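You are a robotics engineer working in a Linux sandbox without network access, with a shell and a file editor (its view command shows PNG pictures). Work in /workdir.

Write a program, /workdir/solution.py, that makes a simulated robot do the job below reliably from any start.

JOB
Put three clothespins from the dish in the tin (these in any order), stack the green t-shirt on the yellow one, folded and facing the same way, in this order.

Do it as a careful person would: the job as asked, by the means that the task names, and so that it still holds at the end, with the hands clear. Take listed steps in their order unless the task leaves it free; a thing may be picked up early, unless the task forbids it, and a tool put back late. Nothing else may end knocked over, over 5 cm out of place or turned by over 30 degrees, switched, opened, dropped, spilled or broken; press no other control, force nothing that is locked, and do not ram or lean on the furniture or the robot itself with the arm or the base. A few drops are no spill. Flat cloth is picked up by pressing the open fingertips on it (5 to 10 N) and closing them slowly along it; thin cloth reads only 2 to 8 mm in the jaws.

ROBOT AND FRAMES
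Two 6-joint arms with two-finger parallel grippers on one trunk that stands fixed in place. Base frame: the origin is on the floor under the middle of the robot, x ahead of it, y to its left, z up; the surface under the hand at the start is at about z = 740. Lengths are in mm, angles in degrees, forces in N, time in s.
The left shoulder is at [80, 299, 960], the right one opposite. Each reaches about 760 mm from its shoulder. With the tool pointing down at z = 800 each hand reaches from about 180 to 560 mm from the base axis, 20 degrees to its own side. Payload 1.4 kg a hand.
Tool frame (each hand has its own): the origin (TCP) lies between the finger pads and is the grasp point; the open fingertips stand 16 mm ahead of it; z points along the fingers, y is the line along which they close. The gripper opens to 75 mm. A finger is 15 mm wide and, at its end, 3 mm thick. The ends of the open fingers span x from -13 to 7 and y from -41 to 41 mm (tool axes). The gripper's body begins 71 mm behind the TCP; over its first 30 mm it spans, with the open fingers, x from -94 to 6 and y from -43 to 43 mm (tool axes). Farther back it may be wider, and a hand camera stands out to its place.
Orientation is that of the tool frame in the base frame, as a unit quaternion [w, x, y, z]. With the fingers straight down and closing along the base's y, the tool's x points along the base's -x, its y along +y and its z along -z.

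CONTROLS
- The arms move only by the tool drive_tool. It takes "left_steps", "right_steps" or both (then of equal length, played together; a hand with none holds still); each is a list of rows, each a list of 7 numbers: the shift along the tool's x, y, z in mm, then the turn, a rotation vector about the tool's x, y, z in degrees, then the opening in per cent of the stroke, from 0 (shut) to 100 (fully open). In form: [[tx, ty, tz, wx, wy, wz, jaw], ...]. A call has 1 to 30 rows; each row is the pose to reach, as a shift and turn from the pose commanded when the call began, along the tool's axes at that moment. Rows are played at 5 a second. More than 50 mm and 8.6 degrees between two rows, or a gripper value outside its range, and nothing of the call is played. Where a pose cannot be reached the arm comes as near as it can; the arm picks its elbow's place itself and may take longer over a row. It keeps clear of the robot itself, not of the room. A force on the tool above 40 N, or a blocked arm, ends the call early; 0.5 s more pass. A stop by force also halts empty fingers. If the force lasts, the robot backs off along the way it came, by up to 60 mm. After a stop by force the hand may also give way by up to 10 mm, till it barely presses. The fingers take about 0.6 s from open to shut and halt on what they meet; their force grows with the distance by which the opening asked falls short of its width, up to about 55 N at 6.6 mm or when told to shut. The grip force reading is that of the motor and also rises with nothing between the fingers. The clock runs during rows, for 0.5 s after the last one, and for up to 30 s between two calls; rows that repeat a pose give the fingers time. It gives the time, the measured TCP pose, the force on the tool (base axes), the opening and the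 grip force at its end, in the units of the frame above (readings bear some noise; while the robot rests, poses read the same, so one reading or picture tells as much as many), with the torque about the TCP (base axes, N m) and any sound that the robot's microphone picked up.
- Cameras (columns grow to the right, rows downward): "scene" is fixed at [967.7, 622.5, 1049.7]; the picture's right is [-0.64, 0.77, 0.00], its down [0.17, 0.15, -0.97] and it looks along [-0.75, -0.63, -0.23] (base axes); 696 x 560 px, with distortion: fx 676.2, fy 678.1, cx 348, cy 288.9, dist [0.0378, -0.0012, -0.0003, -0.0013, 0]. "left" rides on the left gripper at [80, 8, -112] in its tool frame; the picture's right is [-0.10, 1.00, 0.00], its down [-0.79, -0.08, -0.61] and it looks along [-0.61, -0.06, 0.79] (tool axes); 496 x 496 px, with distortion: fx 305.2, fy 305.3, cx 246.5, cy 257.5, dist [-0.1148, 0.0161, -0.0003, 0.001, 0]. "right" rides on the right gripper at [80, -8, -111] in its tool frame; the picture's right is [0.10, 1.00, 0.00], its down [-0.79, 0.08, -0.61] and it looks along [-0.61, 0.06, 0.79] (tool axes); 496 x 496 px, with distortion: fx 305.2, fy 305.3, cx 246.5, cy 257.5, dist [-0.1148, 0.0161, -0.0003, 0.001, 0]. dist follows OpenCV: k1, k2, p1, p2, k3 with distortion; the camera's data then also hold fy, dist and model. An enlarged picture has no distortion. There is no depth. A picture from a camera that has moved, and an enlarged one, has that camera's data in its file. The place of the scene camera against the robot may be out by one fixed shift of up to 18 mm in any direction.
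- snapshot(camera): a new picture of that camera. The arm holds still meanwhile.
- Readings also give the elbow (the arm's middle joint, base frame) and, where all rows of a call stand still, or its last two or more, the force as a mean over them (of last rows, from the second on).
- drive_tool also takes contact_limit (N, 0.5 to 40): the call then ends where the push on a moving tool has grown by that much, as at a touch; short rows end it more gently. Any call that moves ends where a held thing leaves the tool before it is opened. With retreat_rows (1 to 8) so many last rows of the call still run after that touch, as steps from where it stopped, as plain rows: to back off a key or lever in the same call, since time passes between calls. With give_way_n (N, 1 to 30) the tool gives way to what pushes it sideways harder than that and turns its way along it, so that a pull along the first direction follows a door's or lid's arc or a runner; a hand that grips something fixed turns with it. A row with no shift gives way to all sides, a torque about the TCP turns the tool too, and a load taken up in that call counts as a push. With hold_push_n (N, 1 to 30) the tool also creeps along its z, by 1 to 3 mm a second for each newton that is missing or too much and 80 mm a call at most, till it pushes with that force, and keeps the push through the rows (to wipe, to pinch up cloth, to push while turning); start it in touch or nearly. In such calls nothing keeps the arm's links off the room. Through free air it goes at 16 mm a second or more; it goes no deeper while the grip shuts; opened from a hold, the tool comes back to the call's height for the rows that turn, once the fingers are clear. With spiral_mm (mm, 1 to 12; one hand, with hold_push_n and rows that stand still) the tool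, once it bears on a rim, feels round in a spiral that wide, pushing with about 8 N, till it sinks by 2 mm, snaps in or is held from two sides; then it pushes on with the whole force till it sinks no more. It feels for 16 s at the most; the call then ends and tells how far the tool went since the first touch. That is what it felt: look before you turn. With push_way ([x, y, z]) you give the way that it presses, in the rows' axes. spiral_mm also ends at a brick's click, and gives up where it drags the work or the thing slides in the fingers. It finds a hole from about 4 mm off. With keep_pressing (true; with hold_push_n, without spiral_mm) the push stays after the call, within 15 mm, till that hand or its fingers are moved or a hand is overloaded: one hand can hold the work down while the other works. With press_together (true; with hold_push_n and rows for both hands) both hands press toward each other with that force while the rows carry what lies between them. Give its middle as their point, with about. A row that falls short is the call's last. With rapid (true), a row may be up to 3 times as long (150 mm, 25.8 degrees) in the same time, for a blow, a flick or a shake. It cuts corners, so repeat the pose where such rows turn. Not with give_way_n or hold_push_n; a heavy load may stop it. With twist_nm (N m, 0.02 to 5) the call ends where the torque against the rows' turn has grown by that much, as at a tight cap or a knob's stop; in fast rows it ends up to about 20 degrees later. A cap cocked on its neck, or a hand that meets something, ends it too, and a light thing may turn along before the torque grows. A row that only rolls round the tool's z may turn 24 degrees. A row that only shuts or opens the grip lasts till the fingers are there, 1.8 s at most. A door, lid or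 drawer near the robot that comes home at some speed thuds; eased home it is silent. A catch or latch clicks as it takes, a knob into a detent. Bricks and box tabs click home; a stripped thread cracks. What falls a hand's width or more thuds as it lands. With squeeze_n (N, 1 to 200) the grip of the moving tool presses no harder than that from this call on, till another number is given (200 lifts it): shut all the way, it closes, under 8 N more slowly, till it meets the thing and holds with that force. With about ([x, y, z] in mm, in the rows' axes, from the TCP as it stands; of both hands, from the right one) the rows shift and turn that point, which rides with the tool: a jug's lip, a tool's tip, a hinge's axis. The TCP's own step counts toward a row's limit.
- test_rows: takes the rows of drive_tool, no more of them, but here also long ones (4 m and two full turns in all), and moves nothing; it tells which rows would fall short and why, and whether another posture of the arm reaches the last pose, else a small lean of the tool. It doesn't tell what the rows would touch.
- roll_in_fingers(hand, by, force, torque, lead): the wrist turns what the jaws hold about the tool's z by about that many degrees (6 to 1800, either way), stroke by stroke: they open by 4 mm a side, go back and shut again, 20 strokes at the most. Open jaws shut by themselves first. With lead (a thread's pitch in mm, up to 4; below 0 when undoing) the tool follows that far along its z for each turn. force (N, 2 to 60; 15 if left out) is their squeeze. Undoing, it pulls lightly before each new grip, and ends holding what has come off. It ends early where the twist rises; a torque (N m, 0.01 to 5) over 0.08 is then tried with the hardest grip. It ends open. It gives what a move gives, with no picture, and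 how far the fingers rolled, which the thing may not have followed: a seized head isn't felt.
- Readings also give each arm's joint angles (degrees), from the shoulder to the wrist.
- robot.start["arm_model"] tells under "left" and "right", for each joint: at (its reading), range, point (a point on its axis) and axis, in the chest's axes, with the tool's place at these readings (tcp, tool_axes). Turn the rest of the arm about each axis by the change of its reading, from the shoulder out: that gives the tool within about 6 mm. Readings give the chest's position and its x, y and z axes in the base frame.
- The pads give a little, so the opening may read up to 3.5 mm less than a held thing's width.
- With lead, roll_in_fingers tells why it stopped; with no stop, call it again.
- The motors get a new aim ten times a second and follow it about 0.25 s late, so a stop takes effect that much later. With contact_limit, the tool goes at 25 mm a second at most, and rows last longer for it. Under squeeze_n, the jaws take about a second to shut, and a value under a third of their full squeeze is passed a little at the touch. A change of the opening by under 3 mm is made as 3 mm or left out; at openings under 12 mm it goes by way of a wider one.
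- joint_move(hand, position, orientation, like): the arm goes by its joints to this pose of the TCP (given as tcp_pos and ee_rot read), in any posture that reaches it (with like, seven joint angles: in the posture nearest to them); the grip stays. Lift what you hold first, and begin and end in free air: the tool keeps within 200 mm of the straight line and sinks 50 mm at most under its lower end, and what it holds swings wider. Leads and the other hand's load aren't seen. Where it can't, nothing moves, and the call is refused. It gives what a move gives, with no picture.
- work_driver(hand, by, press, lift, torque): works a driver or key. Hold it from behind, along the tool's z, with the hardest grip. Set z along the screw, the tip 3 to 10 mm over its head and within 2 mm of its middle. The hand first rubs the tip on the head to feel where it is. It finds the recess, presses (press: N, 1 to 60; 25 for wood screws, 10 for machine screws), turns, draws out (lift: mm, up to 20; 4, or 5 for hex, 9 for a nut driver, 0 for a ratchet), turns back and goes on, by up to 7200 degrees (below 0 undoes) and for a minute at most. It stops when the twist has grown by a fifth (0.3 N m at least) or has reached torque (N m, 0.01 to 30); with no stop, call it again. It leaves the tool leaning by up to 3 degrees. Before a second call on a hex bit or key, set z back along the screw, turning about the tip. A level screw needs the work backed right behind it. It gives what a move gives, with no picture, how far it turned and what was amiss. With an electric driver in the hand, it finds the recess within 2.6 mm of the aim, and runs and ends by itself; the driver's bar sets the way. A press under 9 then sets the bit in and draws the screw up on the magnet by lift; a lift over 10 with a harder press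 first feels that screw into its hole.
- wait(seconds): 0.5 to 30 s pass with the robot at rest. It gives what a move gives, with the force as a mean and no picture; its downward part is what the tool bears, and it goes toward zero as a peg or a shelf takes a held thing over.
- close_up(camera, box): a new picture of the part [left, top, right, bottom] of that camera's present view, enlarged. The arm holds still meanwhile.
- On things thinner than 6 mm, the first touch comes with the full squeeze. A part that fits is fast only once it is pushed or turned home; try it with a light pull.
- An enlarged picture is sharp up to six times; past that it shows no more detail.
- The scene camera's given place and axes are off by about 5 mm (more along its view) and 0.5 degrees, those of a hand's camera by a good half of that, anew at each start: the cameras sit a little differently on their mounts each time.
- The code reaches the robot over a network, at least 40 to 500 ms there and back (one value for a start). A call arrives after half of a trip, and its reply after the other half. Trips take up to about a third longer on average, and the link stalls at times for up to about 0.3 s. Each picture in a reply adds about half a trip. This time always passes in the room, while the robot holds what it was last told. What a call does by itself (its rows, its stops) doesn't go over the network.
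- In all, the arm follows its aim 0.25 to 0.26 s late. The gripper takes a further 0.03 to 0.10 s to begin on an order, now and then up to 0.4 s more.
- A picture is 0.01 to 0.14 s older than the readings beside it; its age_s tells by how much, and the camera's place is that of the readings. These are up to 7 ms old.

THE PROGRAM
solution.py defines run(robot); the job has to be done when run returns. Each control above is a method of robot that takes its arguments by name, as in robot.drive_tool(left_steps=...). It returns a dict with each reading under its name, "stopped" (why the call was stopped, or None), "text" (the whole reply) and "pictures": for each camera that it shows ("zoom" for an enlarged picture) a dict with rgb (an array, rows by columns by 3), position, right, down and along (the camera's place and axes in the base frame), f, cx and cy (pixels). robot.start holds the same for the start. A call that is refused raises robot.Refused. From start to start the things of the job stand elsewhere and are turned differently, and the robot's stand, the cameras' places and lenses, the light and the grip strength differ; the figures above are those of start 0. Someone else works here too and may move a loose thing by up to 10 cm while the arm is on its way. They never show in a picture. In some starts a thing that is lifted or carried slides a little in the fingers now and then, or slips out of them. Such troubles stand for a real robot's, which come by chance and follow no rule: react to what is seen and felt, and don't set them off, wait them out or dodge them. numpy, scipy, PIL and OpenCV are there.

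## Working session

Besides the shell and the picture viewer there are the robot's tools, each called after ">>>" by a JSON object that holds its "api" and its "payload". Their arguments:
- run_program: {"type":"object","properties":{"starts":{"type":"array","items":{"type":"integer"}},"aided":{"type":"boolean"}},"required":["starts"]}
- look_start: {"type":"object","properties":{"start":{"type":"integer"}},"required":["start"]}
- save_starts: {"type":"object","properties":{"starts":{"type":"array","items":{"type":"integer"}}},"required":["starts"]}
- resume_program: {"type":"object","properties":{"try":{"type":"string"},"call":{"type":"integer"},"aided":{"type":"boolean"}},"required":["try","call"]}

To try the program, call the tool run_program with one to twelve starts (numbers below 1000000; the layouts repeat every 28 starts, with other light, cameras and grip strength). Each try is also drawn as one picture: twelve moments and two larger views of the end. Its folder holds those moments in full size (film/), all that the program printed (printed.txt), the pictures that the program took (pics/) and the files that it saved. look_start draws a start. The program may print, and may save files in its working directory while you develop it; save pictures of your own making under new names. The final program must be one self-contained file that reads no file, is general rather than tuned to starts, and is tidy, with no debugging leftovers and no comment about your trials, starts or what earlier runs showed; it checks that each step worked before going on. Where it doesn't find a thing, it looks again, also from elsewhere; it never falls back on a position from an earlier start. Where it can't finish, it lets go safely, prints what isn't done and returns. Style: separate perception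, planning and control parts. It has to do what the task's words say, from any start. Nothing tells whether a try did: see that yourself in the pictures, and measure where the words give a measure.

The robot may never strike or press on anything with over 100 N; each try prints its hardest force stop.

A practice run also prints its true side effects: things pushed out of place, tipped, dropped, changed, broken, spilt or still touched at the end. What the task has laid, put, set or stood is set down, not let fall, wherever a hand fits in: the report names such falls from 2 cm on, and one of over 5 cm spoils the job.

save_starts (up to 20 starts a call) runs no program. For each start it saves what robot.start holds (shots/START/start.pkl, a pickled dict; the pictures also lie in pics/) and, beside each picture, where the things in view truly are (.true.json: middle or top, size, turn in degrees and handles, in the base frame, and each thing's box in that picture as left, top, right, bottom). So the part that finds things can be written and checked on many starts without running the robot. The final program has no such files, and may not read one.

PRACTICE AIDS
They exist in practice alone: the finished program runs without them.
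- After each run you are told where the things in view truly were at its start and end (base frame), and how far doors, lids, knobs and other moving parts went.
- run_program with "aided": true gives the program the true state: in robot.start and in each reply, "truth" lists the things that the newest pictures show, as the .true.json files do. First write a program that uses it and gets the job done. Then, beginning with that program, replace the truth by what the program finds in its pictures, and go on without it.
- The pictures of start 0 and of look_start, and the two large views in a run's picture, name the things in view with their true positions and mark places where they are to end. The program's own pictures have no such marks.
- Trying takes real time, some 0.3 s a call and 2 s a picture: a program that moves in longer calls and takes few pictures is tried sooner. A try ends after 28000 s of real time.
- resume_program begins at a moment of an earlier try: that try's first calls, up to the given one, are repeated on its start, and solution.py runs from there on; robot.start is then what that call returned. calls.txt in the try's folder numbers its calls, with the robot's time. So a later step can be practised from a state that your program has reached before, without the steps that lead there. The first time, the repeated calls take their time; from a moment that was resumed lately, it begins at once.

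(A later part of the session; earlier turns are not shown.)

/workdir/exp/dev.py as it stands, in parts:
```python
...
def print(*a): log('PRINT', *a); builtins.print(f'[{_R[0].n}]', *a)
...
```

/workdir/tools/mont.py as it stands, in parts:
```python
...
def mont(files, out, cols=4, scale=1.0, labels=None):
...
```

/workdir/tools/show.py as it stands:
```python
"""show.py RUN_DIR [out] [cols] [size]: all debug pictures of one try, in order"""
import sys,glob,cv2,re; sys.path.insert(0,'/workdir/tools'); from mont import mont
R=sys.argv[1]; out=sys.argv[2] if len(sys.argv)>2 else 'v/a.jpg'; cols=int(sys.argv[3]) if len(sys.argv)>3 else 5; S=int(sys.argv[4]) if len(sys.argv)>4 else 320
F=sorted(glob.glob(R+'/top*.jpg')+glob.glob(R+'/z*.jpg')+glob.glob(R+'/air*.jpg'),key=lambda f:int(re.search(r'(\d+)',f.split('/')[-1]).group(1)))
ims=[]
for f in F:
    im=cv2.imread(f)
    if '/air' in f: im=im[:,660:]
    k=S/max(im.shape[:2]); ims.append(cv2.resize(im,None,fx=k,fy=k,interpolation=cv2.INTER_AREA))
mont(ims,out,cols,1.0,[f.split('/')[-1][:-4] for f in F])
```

>>> {"api": "run_program", "payload": {"starts": [0,1,2,4,6,9,12,15,19,23,26,27], "aided": true}}

```text
start 0: the program ran to its end; ended at 116 s after 63 calls; force stops 0; side effects: none; picture: runs/020_start0/film.png
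truly, at the start (base frame, mm): clothespin middle [500.0, 284.0, 752.0], turned -91.0 degrees; wash tin top [382.0, 228.0, 744.0], turned -84.0 degrees; clothespin middle [552.0, 283.0, 752.0], turned -91.0 degrees; clothespin middle [604.0, 283.0, 752.0], turned -91.0 degrees; green t-shirt middle [490.0, -33.0, 775.0], its own corners (two of the hem, then the upper outer ends) [[483.0, -77.0, 741.0], [463.0, -27.0, 742.0], [481.0, 82.0, 741.0], [548.0, -73.0, 741.0]], the middle of its top edge [491.0, -4.0, 796.0], 18% lying open; tin middle [382.0, 228.0, 762.0], turned -84.0 degrees; dish middle [552.0, 283.0, 744.0], turned -91.0 degrees
truly, at the end (base frame, mm): clothespin middle [386.0, 259.0, 752.0], turned 5.0 degrees; wash tin top [382.0, 228.0, 744.0], turned -84.0 degrees; clothespin middle [392.0, 203.0, 752.0], turned 6.0 degrees; clothespin middle [382.0, 230.0, 752.0], turned 5.0 degrees; green t-shirt middle [490.0, -33.0, 775.0], its own corners (two of the hem, then the upper outer ends) [[483.0, -77.0, 741.0], [463.0, -27.0, 742.0], [481.0, 82.0, 741.0], [548.0, -73.0, 741.0]], the middle of its top edge [491.0, -4.0, 796.0], 18% lying open; folded yellow t-shirt middle [452.0, -390.0, 771.0], turned -82.0 degrees; tin middle [382.0, 228.0, 762.0], turned -84.0 degrees; folded blue t-shirt middle [452.0, -382.0, 750.0], turned -85.0 degrees; dish middle [552.0, 284.0, 744.0], turned -91.0 degrees
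[59] Not done: not all three clothespins are seen in the tin.

start 1: the program ran to its end; ended at 336 s after 200 calls; force stops 0; side effects: none; picture: runs/020_start1/film.png
truly, at the start (base frame, mm): clothespin middle [612.0, 227.0, 752.0], turned -111.0 degrees; wash tin top [368.0, 233.0, 744.0], turned -76.0 degrees; clothespin middle [563.0, 245.0, 752.0], turned -111.0 degrees; clothespin middle [515.0, 264.0, 752.0], turned -111.0 degrees; green t-shirt middle [487.0, -29.0, 772.0], its own corners (two of the hem, then the upper outer ends) [[566.0, -25.0, 741.0], [494.0, -34.0, 741.0], [438.0, 69.0, 741.0], [542.0, -106.0, 741.0]], the middle of its top edge [403.0, -7.0, 745.0], 21% lying open; tin middle [368.0, 233.0, 762.0], turned -76.0 degrees; dish middle [563.0, 245.0, 744.0], turned -111.0 degrees; folded yellow t-shirt middle [429.0, -352.0, 771.0], turned -85.0 degrees; folded blue t-shirt middle [430.0, -346.0, 750.0], turned -88.0 degrees
truly, at the end (base frame, mm): clothespin middle [355.0, 260.0, 752.0], turned -165.0 degrees; green t-shirt middle [428.0, -348.0, 792.0], its own corners (two of the hem, then the upper outer ends) [[477.0, -268.0, 791.0], [439.0, -478.0, 757.0], [487.0, -366.0, 793.0], [465.0, -335.0, 792.0]], the middle of its top edge [549.0, -343.0, 757.0], 34% lying open; tin middle [368.0, 233.0, 762.0], turned -76.0 degrees; folded yellow t-shirt middle [429.0, -352.0, 771.0], turned -85.0 degrees; folded blue t-shirt middle [430.0, -346.0, 750.0], turned -88.0 degrees; dish middle [571.0, 243.0, 744.0], turned -111.0 degrees
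[190] stack [8.8 1.4] [209.2 214.2]

start 2: the program ran to its end; ended at 214 s after 99 calls; force stops 0; side effects: none; picture: runs/020_start2/film.png
truly, at the start (base frame, mm): clothespin middle [611.0, 236.0, 752.0], turned -110.0 degrees; wash tin top [376.0, 273.0, 744.0], turned -86.0 degrees; clothespin middle [562.0, 254.0, 752.0], turned -110.0 degrees; clothespin middle [513.0, 271.0, 752.0], turned -110.0 degrees; green t-shirt middle [493.0, -11.0, 772.0], its own corners (two of the hem, then the upper outer ends) [[414.0, -16.0, 741.0], [486.0, -7.0, 741.0], [542.0, -109.0, 741.0], [438.0, 66.0, 741.0]], the middle of its top edge [577.0, -33.0, 745.0], 20% lying open; tin middle [376.0, 273.0, 762.0], turned -86.0 degrees; dish middle [562.0, 254.0, 744.0], turned -110.0 degrees; folded yellow t-shirt middle [442.0, -362.0, 771.0], turned -90.0 degrees; folded blue t-shirt middle [441.0, -359.0, 750.0], turned -92.0 degrees
truly, at the end (base frame, mm): clothespin middle [361.0, 297.0, 752.0], turned -175.0 degrees; clothespin middle [372.0, 247.0, 752.0], turned 3.0 degrees; clothespin middle [628.0, 230.0, 752.0], turned -109.0 degrees; green t-shirt middle [493.0, -11.0, 772.0], its own corners (two of the hem, then the upper outer ends) [[414.0, -16.0, 741.0], [486.0, -7.0, 741.0], [542.0, -109.0, 741.0], [438.0, 66.0, 741.0]], the middle of its top edge [577.0, -33.0, 745.0], 20% lying open; tin middle [376.0, 273.0, 762.0], turned -86.0 degrees; folded yellow t-shirt middle [442.0, -362.0, 771.0], turned -90.0 degrees; folded blue t-shirt middle [441.0, -359.0, 750.0], turned -92.0 degrees; dish middle [583.0, 245.0, 744.0], turned -110.0 degrees
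[50] Trying again: a finger came down on a clothespin.
[57] Trying again: a finger came down on a clothespin.
[64] Trying again: a finger came down on a clothespin.
[72] Trying again: a finger came down on a clothespin.
[79] Trying again: a finger came down on a clothespin.
[86] Trying again: a finger came down on a clothespin.
[94] Trying again: a finger came down on a clothespin.
[95] Not done: not all three clothespins are seen in the tin.

start 4: the program ran to its end; ended at 121 s after 72 calls; force stops 0; side effects: none; picture: runs/020_start4/film.png
truly, at the start (base frame, mm): clothespin middle [522.0, 283.0, 752.0], turned -120.0 degrees; wash tin top [384.0, 256.0, 744.0], turned -96.0 degrees; clothespin middle [567.0, 257.0, 752.0], turned -120.0 degrees; clothespin middle [612.0, 231.0, 752.0], turned -120.0 degrees; green t-shirt middle [490.0, -83.0, 775.0], its own corners (two of the hem, then the upper outer ends) [[483.0, -127.0, 741.0], [463.0, -77.0, 742.0], [481.0, 32.0, 741.0], [548.0, -123.0, 741.0]], the middle of its top edge [491.0, -54.0, 796.0], 18% lying open; tin middle [384.0, 256.0, 762.0], turned -96.0 degrees
truly, at the end (base frame, mm): clothespin middle [372.0, 233.0, 752.0], turned 172.0 degrees; wash tin top [384.0, 256.0, 744.0], turned -96.0 degrees; clothespin middle [382.0, 289.0, 752.0], turned 172.0 degrees; clothespin middle [381.0, 259.0, 752.0], turned -5.0 degrees; green t-shirt middle [490.0, -83.0, 775.0], its own corners (two of the hem, then the upper outer ends) [[483.0, -127.0, 741.0], [463.0, -77.0, 742.0], [481.0, 32.0, 741.0], [548.0, -123.0, 741.0]], the middle of its top edge [491.0, -54.0, 796.0], 18% lying open; tin middle [384.0, 256.0, 762.0], turned -96.0 degrees; folded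 yellow t-shirt middle [433.0, -445.0, 771.0], turned -89.0 degrees; folded blue t-shirt middle [431.0, -442.0, 750.0], turned -91.0 degrees; dish middle [583.0, 248.0, 744.0], turned -119.0 degrees
[39] Trying again: a move was stopped: stopped in row 3 (left hand): the held thing left the tool; the commanded pose is now the measured one.
[68] Not done: not all three clothespins are seen in the tin.

start 6: the program ran to its end; ended at 625 s after 379 calls; force stops 0; side effects: wash tee is still touched; picture: runs/020_start6/film.png
truly, at the start (base frame, mm): clothespin middle [519.0, 342.0, 752.0], turned -95.0 degrees; wash tin top [389.0, 347.0, 744.0], turned -91.0 degrees; clothespin middle [571.0, 338.0, 752.0], turned -95.0 degrees; clothespin middle [623.0, 333.0, 752.0], turned -95.0 degrees; green t-shirt middle [490.0, 93.0, 775.0], its own corners (two of the hem, then the upper outer ends) [[497.0, 137.0, 741.0], [517.0, 87.0, 742.0], [499.0, -23.0, 741.0], [432.0, 132.0, 741.0]], the middle of its top edge [489.0, 63.0, 797.0], 18% lying open; tin middle [389.0, 347.0, 762.0], turned -91.0 degrees; folded yellow t-shirt middle [433.0, -295.0, 771.0], turned -89.0 degrees; folded blue t-shirt middle [432.0, -292.0, 750.0], turned -91.0 degrees; dish middle [571.0, 338.0, 744.0], turned -95.0 degrees
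truly, at the end (base frame, mm): clothespin middle [390.0, 383.0, 752.0], turned 176.0 degrees; green t-shirt middle [444.0, 36.0, 749.0], its own corners (two of the hem, then the upper outer ends) [[327.0, 221.0, 757.0], [500.0, 64.0, 748.0], [331.0, -193.0, 766.0], [641.0, 161.0, 749.0]], the middle of its top edge [552.0, -85.0, 744.0], 60% lying open; tin middle [395.0, 357.0, 762.0], turned -94.0 degrees; folded blue t-shirt middle [432.0, -292.0, 750.0], turned -91.0 degrees; folded yellow t-shirt middle [433.0, -295.0, 771.0], turned -89.0 degrees; dish middle [573.0, 337.0, 744.0], turned -95.0 degrees; washing basket middle [714.0, -286.0, 790.0], turned -86.0 degrees
[52] Trying again: the hand holds no clothespin.
[190] Trying again: the t-shirt does not come taut.
ns)
                    ~~~~~~~~~~~~~~~~~~~~~^^^^^^^^^^^^^^^^^^^^
  File "solution.py", line 1541, in call
    if s.last['time_s'] - s.start['time_s'] > CAP[0]: raise RuntimeError('time cap')
                                                      ^^^^^^^^^^^^^^^^^^^^^^^^^^^^^^
RuntimeError: time cap

start 9: the program ran to its end; ended at 101 s after 50 calls; force stops 0; side effects: none; picture: runs/020_start9/film.png
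truly, at the start (base frame, mm): clothespin middle [605.0, 306.0, 752.0], turned -118.0 degrees; wash tin top [380.0, 391.0, 744.0], turned -90.0 degrees; clothespin middle [559.0, 331.0, 752.0], turned -118.0 degrees; clothespin middle [513.0, 355.0, 752.0], turned -118.0 degrees; green t-shirt middle [490.0, 93.0, 775.0], its own corners (two of the hem, then the upper outer ends) [[497.0, 137.0, 741.0], [517.0, 87.0, 742.0], [499.0, -23.0, 741.0], [432.0, 133.0, 741.0]], the middle of its top edge [489.0, 64.0, 797.0], 18% lying open; folded yellow t-shirt middle [433.0, -295.0, 771.0], turned -89.0 degrees; folded blue t-shirt middle [432.0, -292.0, 750.0], turned -91.0 degrees; tin middle [380.0, 391.0, 762.0], turned -90.0 degrees; washing basket middle [728.0, -280.0, 790.0], turned -80.0 degrees; dish middle [559.0, 331.0, 744.0], turned -118.0 degrees
truly, at the end (base frame, mm): clothespin middle [373.0, 419.0, 752.0], turned -176.0 degrees; wash tin top [380.0, 391.0, 744.0], turned -90.0 degrees; clothespin middle [374.0, 366.0, 752.0], turned -179.0 degrees; clothespin middle [606.0, 305.0, 752.0], turned -118.0 degrees; green t-shirt middle [490.0, 93.0, 775.0], its own corners (two of the hem, then the upper outer ends) [[497.0, 137.0, 741.0], [517.0, 87.0, 742.0], [499.0, -23.0, 741.0], [432.0, 133.0, 741.0]], the middle of its top edge [489.0, 64.0, 797.0], 18% lying open; tin middle [380.0, 391.0, 762.0], turned -90.0 degrees; folded yellow t-shirt middle [433.0, -295.0, 771.0], turned -89.0 degrees; folded blue t-shirt middle [432.0, -292.0, 750.0], turned -91.0 degrees; dish middle [561.0, 329.0, 744.0], turned -118.0 degrees
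[46] Not done: not all three clothespins are seen in the tin.

start 12: the program ran to its end; ended at 621 s after 386 calls; force stops 0; side effects: none; picture: runs/020_start12/film.png
truly, at the start (base frame, mm): clothespin middle [560.0, 410.0, 752.0], turned -71.0 degrees; wash tin top [322.0, 383.0, 744.0], turned -69.0 degrees; clothespin middle [462.0, 376.0, 752.0], turned -71.0 degrees; clothespin middle [511.0, 393.0, 752.0], turned -71.0 degrees; green t-shirt middle [437.0, 121.0, 772.0], its own corners (two of the hem, then the upper outer ends) [[516.0, 125.0, 741.0], [444.0, 116.0, 741.0], [388.0, 219.0, 741.0], [492.0, 44.0, 741.0]], the middle of its top edge [353.0, 143.0, 745.0], 21% lying open; tin middle [322.0, 383.0, 762.0], turned -69.0 degrees; dish middle [511.0, 393.0, 744.0], turned -71.0 degrees; folded yellow t-shirt middle [376.0, -269.0, 771.0], turned -89.0 degrees; folded blue t-shirt middle [374.0, -266.0, 750.0], turned -92.0 degrees
truly, at the end (base frame, mm): clothespin middle [311.0, 407.0, 752.0], turned 20.0 degrees; wash tin top [322.0, 383.0, 744.0], turned -69.0 degrees; clothespin middle [329.0, 355.0, 752.0], turned 20.0 degrees; clothespin middle [319.0, 381.0, 752.0], turned 20.0 degrees; green t-shirt middle [366.0, 88.0, 758.0], its own corners (two of the hem, then the upper outer ends) [[310.0, 280.0, 750.0], [348.0, 115.0, 749.0], [321.0, -162.0, 743.0], [333.0, 235.0, 741.0]], the middle of its top edge [401.0, 47.0, 742.0], 30% lying open; folded yellow t-shirt middle [376.0, -269.0, 771.0], turned -89.0 degrees; tin middle [322.0, 383.0, 762.0], turned -69.0 degrees; folded blue t-shirt middle [374.0, -266.0, 750.0], turned -92.0 degrees; dish middle [511.0, 393.0, 744.0], turned -71.0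 degrees
["pictures"][hand]
              ~~~~~~~~~~~~~~~~~~~^^^^^^^^^^^^^
  File "solution.py", line 1541, in call
    if s.last['time_s'] - s.start['time_s'] > CAP[0]: raise RuntimeError('time cap')
                                                      ^^^^^^^^^^^^^^^^^^^^^^^^^^^^^^
RuntimeError: time cap

start 15: the program ran to its end; ended at 435 s after 266 calls; force stops 0; side effects: none; picture: runs/020_start15/film.png
truly, at the start (base frame, mm): clothespin middle [620.0, 131.0, 752.0], turned -97.0 degrees; wash tin top [390.0, 161.0, 744.0], turned -95.0 degrees; clothespin middle [568.0, 137.0, 752.0], turned -97.0 degrees; clothespin middle [517.0, 143.0, 752.0], turned -97.0 degrees; green t-shirt middle [487.0, -129.0, 772.0], its own corners (two of the hem, then the upper outer ends) [[566.0, -125.0, 741.0], [494.0, -134.0, 741.0], [438.0, -31.0, 741.0], [542.0, -206.0, 741.0]], the middle of its top edge [403.0, -107.0, 745.0], 21% lying open; tin middle [390.0, 161.0, 762.0], turned -95.0 degrees; dish middle [568.0, 137.0, 744.0], turned -97.0 degrees
truly, at the end (base frame, mm): clothespin middle [387.0, 186.0, 752.0], turned 176.0 degrees; green t-shirt middle [357.0, -127.0, 749.0], its own corners (two of the hem, then the upper outer ends) [[524.0, 41.0, 751.0], [566.0, -258.0, 742.0], [284.0, -359.0, 750.0], [318.0, 56.0, 741.0]], the middle of its top edge [336.0, -112.0, 746.0], 63% lying open; folded yellow t-shirt middle [441.0, -497.0, 771.0], turned -85.0 degrees; tin middle [390.0, 161.0, 762.0], turned -95.0 degrees; folded blue t-shirt middle [441.0, -491.0, 750.0], turned -88.0 degrees; dish middle [572.0, 142.0, 744.0], turned -94.0 degrees
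[174] Trying again: a pinch caught no cloth.
[261] Trying again: a move was stopped: right hand out of reach, approached as far as the arm can.
[262] Not done: a move was stopped: left hand out of reach, approached as far as the arm can.

start 19: the program ran to its end; ended at 119 s after 63 calls; force stops 0; side effects: none; picture: runs/020_start19/film.png
truly, at the start (base frame, mm): clothespin middle [615.0, 293.0, 752.0], turned -90.0 degrees; wash tin top [379.0, 233.0, 744.0], turned -94.0 degrees; clothespin middle [511.0, 293.0, 752.0], turned -90.0 degrees; clothespin middle [563.0, 293.0, 752.0], turned -90.0 degrees; green t-shirt middle [487.0, -29.0, 772.0], its own corners (two of the hem, then the upper outer ends) [[566.0, -25.0, 741.0], [494.0, -34.0, 741.0], [438.0, 69.0, 741.0], [542.0, -106.0, 741.0]], the middle of its top edge [403.0, -7.0, 745.0], 21% lying open; tin middle [379.0, 233.0, 762.0], turned -94.0 degrees; folded yellow t-shirt middle [444.0, -356.0, 771.0], turned -95.0 degrees; folded blue t-shirt middle [442.0, -358.0, 750.0], turned -98.0 degrees
truly, at the end (base frame, mm): clothespin middle [374.0, 208.0, 752.0], turned -5.0 degrees; wash tin top [379.0, 233.0, 744.0], turned -94.0 degrees; clothespin middle [379.0, 265.0, 752.0], turned -3.0 degrees; clothespin middle [375.0, 235.0, 752.0], turned -6.0 degrees; green t-shirt middle [487.0, -29.0, 772.0], its own corners (two of the hem, then the upper outer ends) [[566.0, -25.0, 741.0], [494.0, -34.0, 741.0], [438.0, 69.0, 741.0], [542.0, -106.0, 741.0]], the middle of its top edge [403.0, -7.0, 745.0], 21% lying open; folded yellow t-shirt middle [444.0, -356.0, 771.0], turned -95.0 degrees; tin middle [379.0, 233.0, 762.0], turned -94.0 degrees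; folded blue t-shirt middle [442.0, -358.0, 750.0], turned -98.0 degrees; dish middle [576.0, 294.0, 744.0], turned -90.0 degrees
[59] Not done: not all three clothespins are seen in the tin.

start 23: the program ran to its end; ended at 623 s after 343 calls; force stops 1, the hardest at 44 N; side effects: wash tee is still touched; picture: runs/020_start23/film.png
truly, at the start (base frame, mm): clothespin middle [465.0, 382.0, 752.0], turned -91.0 degrees; wash tin top [323.0, 449.0, 744.0], turned -93.0 degrees; clothespin middle [517.0, 381.0, 752.0], turned -91.0 degrees; clothespin middle [569.0, 380.0, 752.0], turned -91.0 degrees; green t-shirt middle [440.0, 143.0, 775.0], its own corners (two of the hem, then the upper outer ends) [[447.0, 187.0, 741.0], [467.0, 137.0, 742.0], [450.0, 27.0, 741.0], [382.0, 182.0, 741.0]], the middle of its top edge [439.0, 113.0, 797.0], 18% lying open; tin middle [323.0, 449.0, 762.0], turned -93.0 degrees; dish middle [517.0, 381.0, 744.0], turned -91.0 degrees; folded yellow t-shirt middle [400.0, -287.0, 771.0], turned -90.0 degrees; folded blue t-shirt middle [398.0, -285.0, 750.0], turned -93.0 degrees
truly, at the end (base frame, mm): clothespin middle [317.0, 419.0, 752.0], turned 180.0 degrees; wash tin top [323.0, 449.0, 744.0], turned -93.0 degrees; clothespin middle [321.0, 476.0, 752.0], turned 177.0 degrees; clothespin middle [328.0, 447.0, 752.0], turned -2.0 degrees; green t-shirt middle [455.0, 12.0, 1163.0], its own corners (two of the hem, then the upper outer ends) [[523.0, 20.0, 936.0], [393.0, -41.0, 1107.0], [476.0, -13.0, 1430.0], [450.0, 37.0, 960.0]], the middle of its top edge [494.0, 12.0, 1179.0], 9% lying open; tin middle [323.0, 449.0, 762.0], turned -93.0 degrees
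[208] Trying again: a move was stopped: stopped in row 3 (left hand): the force on the tool passed its limit at 44 N (the readings are from after the stop); the commanded pose is now the measured one.
["pictures"][hand]
              ~~~~~~~~~~~~~~~~~~~^^^^^^^^^^^^^
  File "solution.py", line 1541, in call
    if s.last['time_s'] - s.start['time_s'] > CAP[0]: raise RuntimeError('time cap')
                                                      ^^^^^^^^^^^^^^^^^^^^^^^^^^^^^^
RuntimeError: time cap

start 26: the program ran to its end; ended at 112 s after 63 calls; force stops 0; side effects: none; picture: runs/020_start26/film.png
truly, at the start (base frame, mm): clothespin middle [619.0, 155.0, 752.0], turned -86.0 degrees; wash tin top [367.0, 168.0, 744.0], turned -93.0 degrees; clothespin middle [515.0, 147.0, 752.0], turned -86.0 degrees; clothespin middle [567.0, 151.0, 752.0], turned -86.0 degrees; green t-shirt middle [490.0, -133.0, 775.0], its own corners (two of the hem, then the upper outer ends) [[483.0, -177.0, 741.0], [463.0, -127.0, 742.0], [480.0, -18.0, 741.0], [548.0, -173.0, 741.0]], the middle of its top edge [491.0, -104.0, 796.0], 18% lying open; tin middle [367.0, 168.0, 762.0], turned -93.0 degrees; dish middle [567.0, 151.0, 744.0], turned -86.0 degrees
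truly, at the end (base frame, mm): clothespin middle [359.0, 143.0, 752.0], turned -4.0 degrees; wash tin top [367.0, 168.0, 744.0], turned -93.0 degrees; clothespin middle [365.0, 195.0, 752.0], turned 176.0 degrees; clothespin middle [368.0, 169.0, 752.0], turned 176.0 degrees; green t-shirt middle [490.0, -133.0, 775.0], its own corners (two of the hem, then the upper outer ends) [[483.0, -177.0, 741.0], [463.0, -127.0, 742.0], [480.0, -18.0, 741.0], [548.0, -173.0, 741.0]], the middle of its top edge [491.0, -104.0, 796.0], 18% lying open; folded yellow t-shirt middle [436.0, -471.0, 771.0], turned -83.0 degrees; tin middle [367.0, 168.0, 762.0], turned -93.0 degrees; folded blue t-shirt middle [436.0, -463.0, 750.0], turned -85.0 degrees; dish middle [567.0, 151.0, 744.0], turned -86.0 degrees
[59] Not done: not all three clothespins are seen in the tin.

start 27: the program ran to its end; ended at 121 s after 63 calls; force stops 0; side effects: none; picture: runs/020_start27/film.png
truly, at the start (base frame, mm): clothespin middle [564.0, 241.0, 752.0], turned -93.0 degrees; wash tin top [377.0, 235.0, 744.0], turned -79.0 degrees; clothespin middle [616.0, 238.0, 752.0], turned -93.0 degrees; clothespin middle [512.0, 244.0, 752.0], turned -93.0 degrees; green t-shirt middle [487.0, -29.0, 772.0], its own corners (two of the hem, then the upper outer ends) [[566.0, -25.0, 741.0], [494.0, -34.0, 741.0], [438.0, 69.0, 741.0], [542.0, -106.0, 741.0]], the middle of its top edge [403.0, -7.0, 745.0], 21% lying open; tin middle [377.0, 235.0, 762.0], turned -79.0 degrees; dish middle [564.0, 241.0, 744.0], turned -93.0 degrees; folded yellow t-shirt middle [449.0, -362.0, 771.0], turned -104.0 degrees; folded blue t-shirt middle [448.0, -360.0, 750.0],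 turned -107.0 degrees
truly, at the end (base frame, mm): clothespin middle [372.0, 263.0, 752.0], turned 11.0 degrees; wash tin top [377.0, 235.0, 744.0], turned -79.0 degrees; clothespin middle [384.0, 209.0, 752.0], turned 11.0 degrees; clothespin middle [374.0, 239.0, 752.0], turned -169.0 degrees; green t-shirt middle [487.0, -29.0, 772.0], its own corners (two of the hem, then the upper outer ends) [[566.0, -25.0, 741.0], [494.0, -34.0, 741.0], [438.0, 69.0, 741.0], [542.0, -106.0, 741.0]], the middle of its top edge [403.0, -7.0, 745.0], 21% lying open; folded yellow t-shirt middle [449.0, -362.0, 771.0], turned -104.0 degrees; tin middle [377.0, 235.0, 762.0], turned -79.0 degrees; folded blue t-shirt middle [448.0, -360.0, 750.0], turned -107.0 degrees; dish middle [564.0, 241.0, 744.0], turned -93.0 degrees
[59] Not done: not all three clothespins are seen in the tin.
```

```bash
cd /workdir; for s in 0 1 2 4 6 9 12 15 19 23 26 27; do echo "== $s: $(grep INSIDE runs/020_start$s/log.txt | tr '\n' ' ')"; done; grep -v '^FIT' runs/020_start0/log.txt | sed -n '7,70p' | cut -c1-260; ls runs/020_start0/pics | tr '\n' ' '
```

```text
== 0: INSIDE 0.0 INSIDE 0.46 INSIDE 1.1 INSIDE 1.59 
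== 1: INSIDE 0.0 INSIDE 0.5 INSIDE 1.13 INSIDE 1.69 
== 2: INSIDE 0.0 INSIDE 0.51 INSIDE 1.15 INSIDE 1.09 INSIDE 1.12 INSIDE 1.12 INSIDE 1.05 INSIDE 1.08 INSIDE 1.11 
== 4: INSIDE 0.0 INSIDE 0.39 INSIDE 0.4 INSIDE 0.96 INSIDE 1.6 
== 6: INSIDE 0.0 INSIDE 0.59 INSIDE 1.18 INSIDE 1.05 INSIDE 1.95 
== 9: INSIDE 0.0 INSIDE 0.59 INSIDE 1.31 
== 12: INSIDE 0.0 INSIDE 0.41 INSIDE 1.15 INSIDE 1.86 
== 15: INSIDE 0.0 INSIDE 0.51 INSIDE 1.17 INSIDE 1.85 
== 19: INSIDE 0.0 INSIDE 0.5 INSIDE 1.01 INSIDE 1.5 
== 23: INSIDE 0.0 INSIDE 0.73 INSIDE 1.36 INSIDE 2.11 
== 26: INSIDE 0.0 INSIDE 0.36 INSIDE 0.89 INSIDE 1.42 
== 27: INSIDE 0.0 INSIDE 0.31 INSIDE 0.59 INSIDE 1.14 
#18 t=37.6 real=135 overlook/make_room r9 R [ 300. -460. 1000.] w75.0 F3 
#19 t=39.0 real=137 overlook/view_from r4 L [407. 258. 990.] w75.0 F2 
PINS [(array([498.7, 286.1]), 87), (array([549.3, 285.1]), 88), (array([599.5, 284.2]), 88)] [([500.0, 284.0, 752.0], -91.0), ([552.0, 283.0, 752.0], -91.0), ([604.0, 283.0, 752.0], -91.0)]
INSIDE 0.0
#21 t=43.5 real=142 do/aim_at r12 L [498. 287. 856.] w75.0 F4 
PINS [(array([602.9, 286.3]), 89), (array([550.4, 288.2]), 90), (array([497.4, 289. ]), 89)] [([500.0, 284.0, 752.0], -91.0), ([552.0, 283.0, 752.0], -91.0), ([604.0, 283.0, 752.0], -91.0)]
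#23 t=48.8 real=147 run/do r22 L [497. 290. 791.] w41.2 F7 
#24 t=50.2 real=149 run/do r4 L [498. 290. 763.] w41.2 F2 
#25 t=52.4 real=151 run/do r8 L [498. 290. 762.] w15.6 F1 
#26 t=53.6 real=153 run/do r3 L [497. 289. 830.] w15.6 F2 
#27 t=56.9 real=157 run/do r13 L [378. 258. 848.] w15.6 F3 
#29 t=59.7 real=163 run/do r5 L [379. 259. 784.] w15.6 F0 
#30 t=61.0 real=165 run/do r3 L [379. 259. 764.] w15.6 F3 
#31 t=62.8 real=167 run/do r6 L [379. 259. 863.] w26.6 F4 
#32 t=64.2 real=169 overlook/view_from r4 L [412. 258. 991.] w75.0 F2 
PINS [(array([550.9, 285.2]), 88), (array([601.7, 284.6]), 89)] [([386.0, 259.0, 752.0], 5.0), ([552.0, 283.0, 752.0], -91.0), ([604.0, 283.0, 752.0], -91.0)]
INSIDE 0.46
#34 t=68.6 real=176 do/aim_at r12 L [550. 285. 857.] w75.0 F9 
PINS [(array([602.8, 287.8]), 89), (array([549.1, 288.8]), 89)] [([386.0, 259.0, 752.0], 5.0), ([552.0, 283.0, 752.0], -91.0), ([604.0, 283.0, 752.0], -91.0)]
#36 t=73.8 real=181 run/do r22 L [550. 290. 791.] w41.2 F2 
#37 t=75.2 real=183 run/do r4 L [550. 290. 763.] w41.2 F1 
#38 t=77.5 real=185 run/do r8 L [550. 290. 762.] w15.6 F6 
#39 t=78.7 real=187 run/do r3 L [548. 290. 829.] w15.6 F4 
#40 t=82.0 real=191 run/do r13 L [384. 206. 847.] w15.6 F4 
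#42 t=84.7 real=197 run/do r5 L [385. 204. 783.] w15.6 F1 
#43 t=85.9 real=199 run/do r3 L [385. 204. 763.] w15.6 F2 
#44 t=87.8 real=201 run/do r6 L [385. 204. 861.] w26.4 F2 
#45 t=89.2 real=202 overlook/view_from r4 L [411. 257. 990.] w75.0 F4 
PINS [(array([601.6, 284.7]), 89)] [([386.0, 259.0, 752.0], 5.0), ([392.0, 203.0, 752.0], 6.0), ([604.0, 283.0, 752.0], -91.0)]
INSIDE 1.1
#47 t=93.7 real=208 do/aim_at r13 L [600. 284. 858.] w75.0 F10 
PINS [(array([606.8, 282.4]), 89)] [([386.0, 259.0, 752.0], 5.0), ([392.0, 203.0, 752.0], 6.0), ([604.0, 283.0, 752.0], -91.0)]
#49 t=95.0 real=211 run/do r2 L [605. 284. 794.] w39.6 F10 
#50 t=96.4 real=213 run/do r4 L [605. 283. 765.] w39.6 F3 
#51 t=98.6 real=215 run/do r8 L [605. 283. 765.] w16.4 F5 
#52 t=100.0 real=217 run/do r3 L [605. 283. 833.] w16.0 F8 
#53 t=103.2 real=224 run/do r13 L [378. 233. 850.] w16.0 F3 
#55 t=106.0 real=229 run/do r5 L [382. 230. 787.] w16.0 F2 
#56 t=107.2 real=231 run/do r3 L [382. 231. 768.] w16.0 F3 
#57 t=109.0 real=234 run/do r6 L [382. 230. 864.] w26.8 F3 
#58 t=110.5 real=236 overlook/view_from r4 L [412. 258. 989.] w74.8 F2 
PINS [] [([386.0, 259.0, 752.0], 5.0), ([392.0, 203.0, 752.0], 6.0), ([382.0, 230.0, 752.0], 5.0)]
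INSIDE 1.59
PRINT Not done: not all three clothespins are seen in the tin.
#60 t=112.9 real=240 run/put_down r2 L [412. 258. 995.] w39.8 F5 
#61 t=113.9 real=242 run/put_down r2 R [ 301. -460. 1006.] w40.0 F3 
#62 t=115.1 real=243 run/make_room r3 L [302. 343. 999.] w75.0 F6 
#63 t=115.9 real=245 run/make_room r1 R [ 301. -458. 1000.] w75.0 F3 
000_left.json 000_left.png 000_right.json 000_right.png 000_scene.json 000_scene.png 001_left.json 001_left.png 002_right.json 002_right.png 004_left.json 004_left.png 005_right.json 005_right.png 007_left.json 007_left.png 008_right.json 008_right.png 011_left.json 011_left.png 012_right.json 012_right.png 014_left.json 014_left.png 015_right.json 015_right.png 018_left.json 018_left.png 019_right.json 019_right.png 023_left.json 023_left.png 026_left.json 026_left.png 034_left.json 034_left.png 040_left.json 040_left.png 043_left.json 043_left.png 051_left.json 051_left.png 057_left.json 057_left.png 060_left.json 060_left.png 067_left.json 067_left.png 073_left.json 073_left.png 
```

```bash
cd /workdir; python3 - <<'E'
import glob,sys; sys.path.insert(0,'tools'); from mont import mont
F=[]
for s in (0,2,4,9,19,26,27):
    F.append(sorted(glob.glob(f'runs/020_start{s}/pics/*left.png'))[-1])
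print(F)
mont(F,'v/a.jpg',4,0.9)
E
```

```text
['runs/020_start0/pics/073_left.png', 'runs/020_start2/pics/115_left.png', 'runs/020_start4/pics/083_left.png', 'runs/020_start9/pics/057_left.png', 'runs/020_start19/pics/074_left.png', 'runs/020_start26/pics/071_left.png', 'runs/020_start27/pics/073_left.png']
```

View /workdir/v/a.jpg

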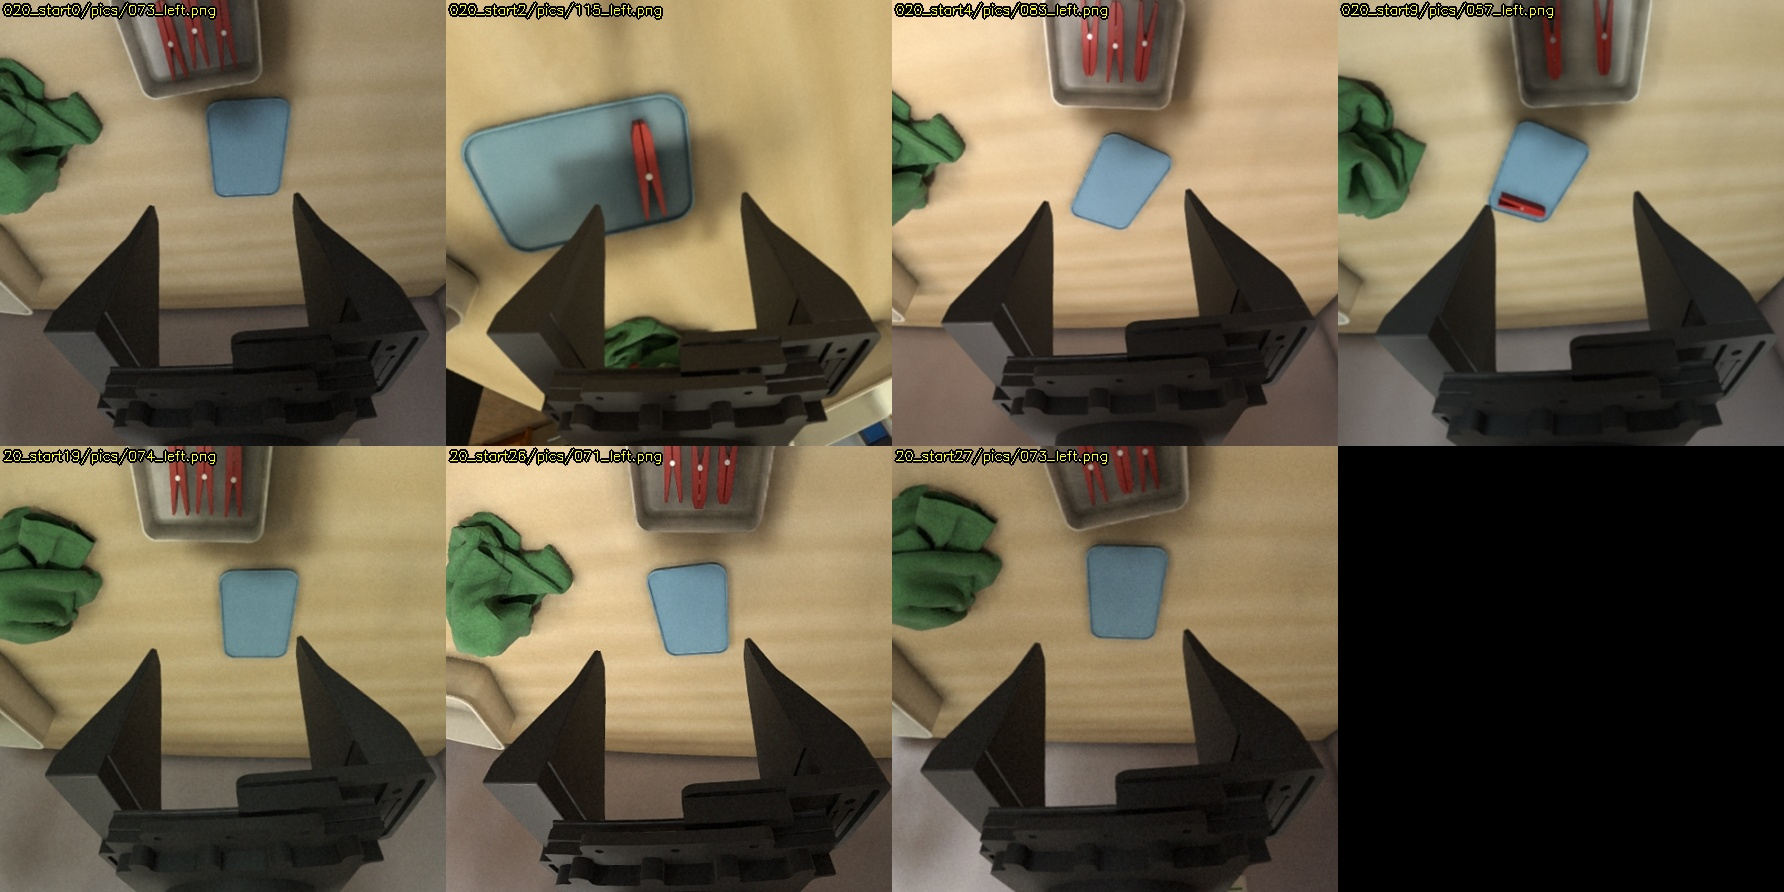

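```bash
cd /workdir; grep -v '^FIT' runs/020_start2/log.txt | sed -n '38,66p' | cut -c1-200; echo; grep -v '^FIT' runs/020_start4/log.txt | sed -n '22,46p' | cut -c1-220;  echo; grep -v '^FIT' runs/020_start6/log.txt | sed -n '38,62p' | cut -c1-220; grep -h CAL runs/020_start{2,4,6}/log.txt | cut -c1-200
```

```text
PINS [(array([625.6, 215.4]), 71)] [([361.0, 297.0, 752.0], -175.0), ([372.0, 247.0, 752.0], 3.0), ([625.0, 229.0, 752.0], -109.0)]
#49 t=106.4 real=232 run/do r2 L [621. 217. 797.] w39.8 F4 
#50 t=108.2 real=234 run/do r4 L [621. 218. 775.] w39.8 F12 
PRINT Trying again: a finger came down on a clothespin.
#51 t=110.2 real=236 do/back_off r5 L [620. 219. 898.] w39.8 F9 R [ 300. -430. 1001.] w75.0 F1 
#52 t=114.0 real=240 overlook/view_from r14 L [406. 266. 989.] w72.8 F3 
PINS [(array([373.9, 246.3]), 3), (array([636.6, 230.7]), 69)] [([361.0, 297.0, 752.0], -175.0), ([372.0, 247.0, 752.0], 3.0), ([626.0, 229.0, 752.0], -109.0)]
INSIDE 1.09
#54 t=119.8 real=247 do/aim_at r15 L [634. 232. 861.] w72.8 F6 
PINS [(array([625.3, 216. ]), 71)] [([361.0, 297.0, 752.0], -175.0), ([372.0, 247.0, 752.0], 3.0), ([626.0, 229.0, 752.0], -109.0)]
#56 t=121.8 real=250 run/do r2 L [623. 218. 796.] w40.0 F3 
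#57 t=123.6 real=252 run/do r4 L [623. 220. 774.] w40.0 F12 
PRINT Trying again: a finger came down on a clothespin.
#58 t=125.5 real=255 do/back_off r5 L [626. 216. 907.] w40.0 F10 R [ 300. -429. 1004.] w75.0 F2 
#59 t=129.3 real=259 overlook/view_from r14 L [407. 265. 988.] w75.0 F4 
PINS [(array([368.6, 299.8]), 3), (array([374.6, 246.1]), 4), (array([635.7, 231.5]), 69)] [([361.0, 297.0, 752.0], -175.0), ([372.0, 247.0, 752.0], 3.0), ([626.0, 229.0, 752.0], -109.0)]
INSIDE 1.12
#61 t=135.0 real=269 do/aim_at r15 L [635. 230. 860.] w75.0 F6 
PINS [(array([625.6, 215. ]), 71)] [([361.0, 297.0, 752.0], -175.0), ([372.0, 247.0, 752.0], 3.0), ([626.0, 229.0, 752.0], -109.0)]
#63 t=137.1 real=272 run/do r2 L [621. 212. 795.] w40.2 F6 
#64 t=138.9 real=275 run/do r4 L [621. 214. 775.] w40.2 F13 
PRINT Trying again: a finger came down on a clothespin.
#65 t=140.8 real=278 do/back_off r5 L [621. 215. 898.] w40.2 F1 R [ 300. -430. 1006.] w75.0 F2 
#66 t=142.0 real=279 overlook/make_room r1 R [ 300. -430. 1000.] w75.0 F1 
#67 t=145.8 real=283 overlook/view_from r14 L [407. 265. 988.] w75.0 F3 
PINS [(array([374. , 246.9]), 4), (array([368.7, 299.7]), 3), (array([636.9, 231. ]), 69)] [([361.0, 297.0, 752.0], -175.0), ([372.0, 247.0, 752.0], 3.0), ([626.0, 230.0, 752.0], -109.0)]
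INSIDE 1.12
#69 t=151.6 real=292 do/aim_at r15 L [633. 233. 859.] w75.0 F8 
PINS [(array([626.4, 215.5]), 71)] [([361.0, 297.0, 752.0], -175.0), ([372.0, 247.0, 752.0], 3.0), ([626.0, 230.0, 752.0], -109.0)]

PINS [(array([572. , 259.4]), 60), (array([617.5, 233.2]), 60)] [([372.0, 233.0, 752.0], 172.0), ([568.0, 256.0, 752.0], -120.0), ([613.0, 230.0, 752.0], -120.0)]
INSIDE 0.39
#34 t=62.3 real=173 do/aim_at r16 L [572. 259. 857.] w74.9 F2 
PINS [(array([567.8, 248.2]), 60)] [([372.0, 233.0, 752.0], 172.0), ([568.0, 256.0, 752.0], -120.0), ([613.0, 230.0, 752.0], -120.0)]
#36 t=63.5 real=175 run/do r2 L [568. 249. 794.] w40.0 F2 
#37 t=64.9 real=177 run/do r4 L [568. 249. 763.] w40.0 F3 
#38 t=67.1 real=179 run/do r8 L [568. 250. 763.] w16.6 F7 
#39 t=69.1 real=181 run/do r3 L [568. 250. 830.] w0.0 F1 stopped in row 3 (left hand): the held thing left the tool; the commanded pose is now the measured one
PRINT Trying again: a move was stopped: stopped in row 3 (left hand): the held thing left the tool; the commanded pose is now the measured one.
#40 t=70.5 real=183 do/back_off r4 L [568. 251. 899.] w29.9 F3 R [ 302. -479. 1004.] w74.9 F2 
#41 t=74.4 real=185 overlook/view_from r16 L [416. 259. 989.] w74.9 F2 
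PINS [(array([564.5, 256.2]), 55), (array([621.4, 232.3]), 60)] [([372.0, 233.0, 752.0], 172.0), ([560.0, 253.0, 752.0], -125.0), ([617.0, 229.0, 752.0], -120.0)]
INSIDE 0.4
#43 t=77.9 real=191 do/aim_at r8 L [564. 256. 858.] w74.9 F6 
PINS [(array([562.3, 258.9]), 55), (array([622.8, 232.7]), 61)] [([372.0, 233.0, 752.0], 172.0), ([560.0, 253.0, 752.0], -125.0), ([617.0, 229.0, 752.0], -120.0)]
#45 t=79.1 real=192 run/do r2 L [562. 257. 794.] w39.8 F2 
#46 t=80.5 real=193 run/do r4 L [562. 257. 764.] w39.8 F5 
#47 t=82.7 real=196 run/do r8 L [563. 258. 763.] w15.3 F9 
#48 t=83.9 real=197 run/do r3 L [561. 258. 831.] w15.3 F3 
#49 t=86.3 real=200 run/do r9 L [390. 284. 848.] w15.3 F4 
#51 t=89.2 real=206 run/do r5 L [388. 284. 784.] w15.3 F1 
#52 t=90.4 real=208 run/do r3 L [388. 284. 764.] w15.3 F2 
#53 t=92.2 real=210 run/do r6 L [386. 285. 862.] w26.3 F2 
#54 t=93.6 real=211 overlook/view_from r4 L [414. 259. 989.] w74.9 F3 
PINS [(array([622.5, 228. ]), 59)] [([372.0, 233.0, 752.0], 172.0), ([382.0, 289.0, 752.0], 172.0), ([618.0, 227.0, 752.0], -120.0)]

PINS [(array([629.4, 331.9]), 85)] [([386.0, 376.0, 752.0], 177.0), ([391.0, 325.0, 752.0], 0.0), ([623.0, 333.0, 752.0], -95.0)]
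#49 t=86.6 real=198 run/do r2 L [626. 334. 795.] w40.4 F9 
#50 t=88.0 real=199 run/do r4 L [626. 333. 765.] w40.4 F2 
#51 t=90.2 real=201 run/do r8 L [625. 333. 764.] w0.0 F11 
#52 t=91.5 real=202 run/do r3 L [626. 331. 833.] w0.0 F6 
PRINT Trying again: the hand holds no clothespin.
#53 t=92.9 real=204 do/back_off r4 L [627. 333. 898.] w30.0 F9 R [ 300. -359. 1002.] w75.0 F3 
#54 t=96.1 real=207 overlook/view_from r13 L [427. 346. 990.] w74.9 F3 
PINS [(array([574.4, 335.9]), 85)] [([386.0, 376.0, 752.0], 177.0), ([391.0, 325.0, 752.0], 0.0), ([565.0, 333.0, 752.0], -94.0)]
INSIDE 1.05
#56 t=100.8 real=213 do/aim_at r13 L [573. 337. 858.] w74.9 F4 
PINS [(array([570.7, 331.8]), 86)] [([386.0, 376.0, 752.0], 177.0), ([391.0, 325.0, 752.0], 0.0), ([565.0, 333.0, 752.0], -94.0)]
#58 t=107.0 real=220 run/do r27 L [570. 332. 792.] w40.4 F8 
#59 t=108.5 real=222 run/do r4 L [569. 331. 763.] w40.4 F1 
#60 t=110.7 real=225 run/do r8 L [570. 332. 762.] w15.6 F1 
#61 t=111.9 real=227 run/do r3 L [570. 331. 830.] w15.6 F9 
#62 t=115.0 real=232 run/do r12 L [396. 352. 850.] w15.5 F6 
#64 t=117.9 real=237 run/do r5 L [391. 352. 787.] w15.5 F0 
#65 t=119.1 real=239 run/do r3 L [391. 351. 766.] w15.5 F2 
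#66 t=120.9 real=241 run/do r6 L [391. 351. 863.] w26.5 F1 
#67 t=122.3 real=243 overlook/view_from r4 L [420. 345. 990.] w75.0 F3 
PINS [] [([386.0, 378.0, 752.0], 179.0), ([391.0, 324.0, 752.0], 0.0), ([393.0, 351.0, 752.0], 180.0)]
INSIDE 1.95
BED Flat(collar=array([242.6,  58.3]), yaw=4)
#69 t=126.1 real=249 spread/look_at_shirt r7 L [ 289.  176. 1060.] w75.0 F2 R [ 289.  -93. 1058.] w75.0 F3 
CAL {'left': array([-1.1,  7.5, -0.1, -1.3, -2.1, -5.4]), 'right': array([-1.1,  0.9, -2.9, -3. ,  0.7, -3.9])} [ 273.6 1099.8    0.1] lane (np.float64(-263.0), np.float64(203.7098090207288)) {'clothe
CAL {'left': array([ 0.1,  2.9, -1.9, -1.4,  0.6, -6.4]), 'right': array([ 1.3,  1.4, -2.9, -1.3, -1.1, -0.8])} [ 275.6 1103.2    0.4] lane (np.float64(-344.65734046163305), np.float64(184.25558685929
CAL {'left': array([-1.4, -3.2,  0.6, -2.9, -1.3, -1.2]), 'right': array([ 4.8,  0.5, -3.4, -0.3, -0.2, -8.7])} [ 280.2 1156.5   -0.4] lane (np.float64(-199.67903089542193), np.float64(283.26716742749
```

```bash
cd /workdir; python3 tools/show.py runs/020_start1 v/a.jpg 4 450; grep -v '^FIT' runs/020_start1/log.txt | sed -n '60,400p' | grep -v '^#' | cut -c1-330
```

```text
LOW 811.7 [ 450.5 -117.6 1276.7]
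CORNER [ 402.2 -148.3  949. ] holder [ 449.2 -117.  1380.4] {'own_corners': [[406.0, -145.0, 903.0], [465.0, -134.0, 1051.0], [441.0, -103.0, 1387.0], [494.0, -82.0, 928.0]], 'neck': [429.0, -159.0, 1158.0], 'lies_open': 0.1, 'top_z': 1394.0}
LENGTH 435
TAUT 477 {'own_corners': [[502.0, 209.0, 1237.0], [462.0, -33.0, 1080.0], [468.0, -292.0, 1281.0], [490.0, 38.0, 984.0]], 'neck': [485.0, -200.0, 1086.0], 'lies_open': 0.2, 'top_z': 1287.0}
LOOK 3 lay_by_sleeves call 94 area 85292 middle [473.1 -63.6] emblem 2576 {'own_corners': [[335.0, 156.0, 752.0], [517.0, -13.0, 742.0], [313.0, -244.0, 744.0], [647.0, 54.0, 750.0]], 'neck': [546.0, -186.0, 742.0], 'lies_open': 0.62, 'top_z': 776.0}
PINCH right [ 341.8 -239.7] 137
PINCH left [639.   44.5] 36
TAUT 433 {'own_corners': [[486.0, 29.0, 976.0], [492.0, -261.0, 1007.0], [472.0, -252.0, 1233.0], [489.0, 166.0, 1244.0]], 'neck': [526.0, -84.0, 1190.0], 'lies_open': 0.2, 'top_z': 1298.0}
LOOK 4 spread call 112 area 85932 middle [435.5 -75.3] emblem 0 {'own_corners': [[553.0, 76.0, 754.0], [548.0, -240.0, 751.0], [266.0, -223.0, 735.0], [295.0, 144.0, 766.0]], 'neck': [410.0, -74.0, 751.0], 'lies_open': 0.62, 'top_z': 791.0}
FLAT (Flat(collar=array([159.8, -55.1]), yaw=np.float64(-5.605456503882598)), 5680.0)
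PINCH left [558.9  42.8] 21
PINCH right [ 546.8 -222.9] 28
TAUT 291 {'own_corners': [[344.0, 99.0, 1175.0], [344.0, -201.0, 1192.0], [354.0, -232.0, 865.0], [365.0, 118.0, 854.0]], 'neck': [345.0, -61.0, 794.0], 'lies_open': 0.15, 'top_z': 1209.0}
LOOK 5 spread call 128 area 131392 middle [470.2 -42.9] emblem 0 {'own_corners': [[624.0, 140.0, 755.0], [676.0, -159.0, 753.0], [359.0, -251.0, 750.0], [365.0, 133.0, 741.0]], 'neck': [262.0, -66.0, 737.0], 'lies_open': 0.9, 'top_z': 771.0}
FLAT (Flat(collar=array([262.7, -61.9]), yaw=np.float64(6.033440505826895)), 1768.0)
PINCH left [643.4 122.1] 33
PINCH right [ 672.5 -152.3] 36
PINCH left [358.6 124.2] 0
PINCH right [ 396.  -228.8] 119
LOOK 6 fold_hem call 158 area 75248 middle [480.3 -41.8] emblem 0 {'own_corners': [[625.0, 28.0, 761.0], [661.0, -38.0, 762.0], [382.0, -74.0, 766.0], [418.0, -33.0, 756.0]], 'neck': [271.0, -51.0, 742.0], 'lies_open': 0.55, 'top_z': 793.0}
PINCH left [648.7  58. ] 39
PINCH right [682.  -74.7] 48
LOOK 7 stack call 176 area 44100 middle [399.7 -49.6] emblem 0 {'own_corners': [[343.0, 6.0, 758.0], [339.0, -100.0, 754.0], [379.0, -73.0, 756.0], [423.0, -29.0, 752.0]], 'neck': [278.0, -48.0, 742.0], 'lies_open': 0.31, 'top_z': 778.0}
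PINCH left [492.2  35.6] 0
PINCH right [ 508.6 -119.5] 0
LOOK 8 check_stack call 190 area 39192 middle [ 440.7 -344.8] emblem 3612 {'own_corners': [[477.0, -268.0, 791.0], [439.0, -478.0, 757.0], [487.0, -366.0, 793.0], [465.0, -335.0, 792.0]], 'neck': [549.0, -343.0, 757.0], 'lies_open': 0.34, 'top_z': 821.0}
PRINT stack [8.8 1.4] [209.2 214.2]
FINAL {'name': 'green t-shirt', 'centre': [428.0, -348.0, 792.0], 'corners': [[332.0, -441.0, 812.0], [549.0, -445.0, 775.0], [546.0, -247.0, 756.0], [327.0, -254.0, 791.0]], 'top_z': 821.0, 'own_corners': [[477.0, -268.0, 791.0], [439.0, -478.0, 757.0], [487.0, -366.0, 793.0], [465.0, -335.0, 792.0]], 'lies_open': 0.34, 'neck':
```

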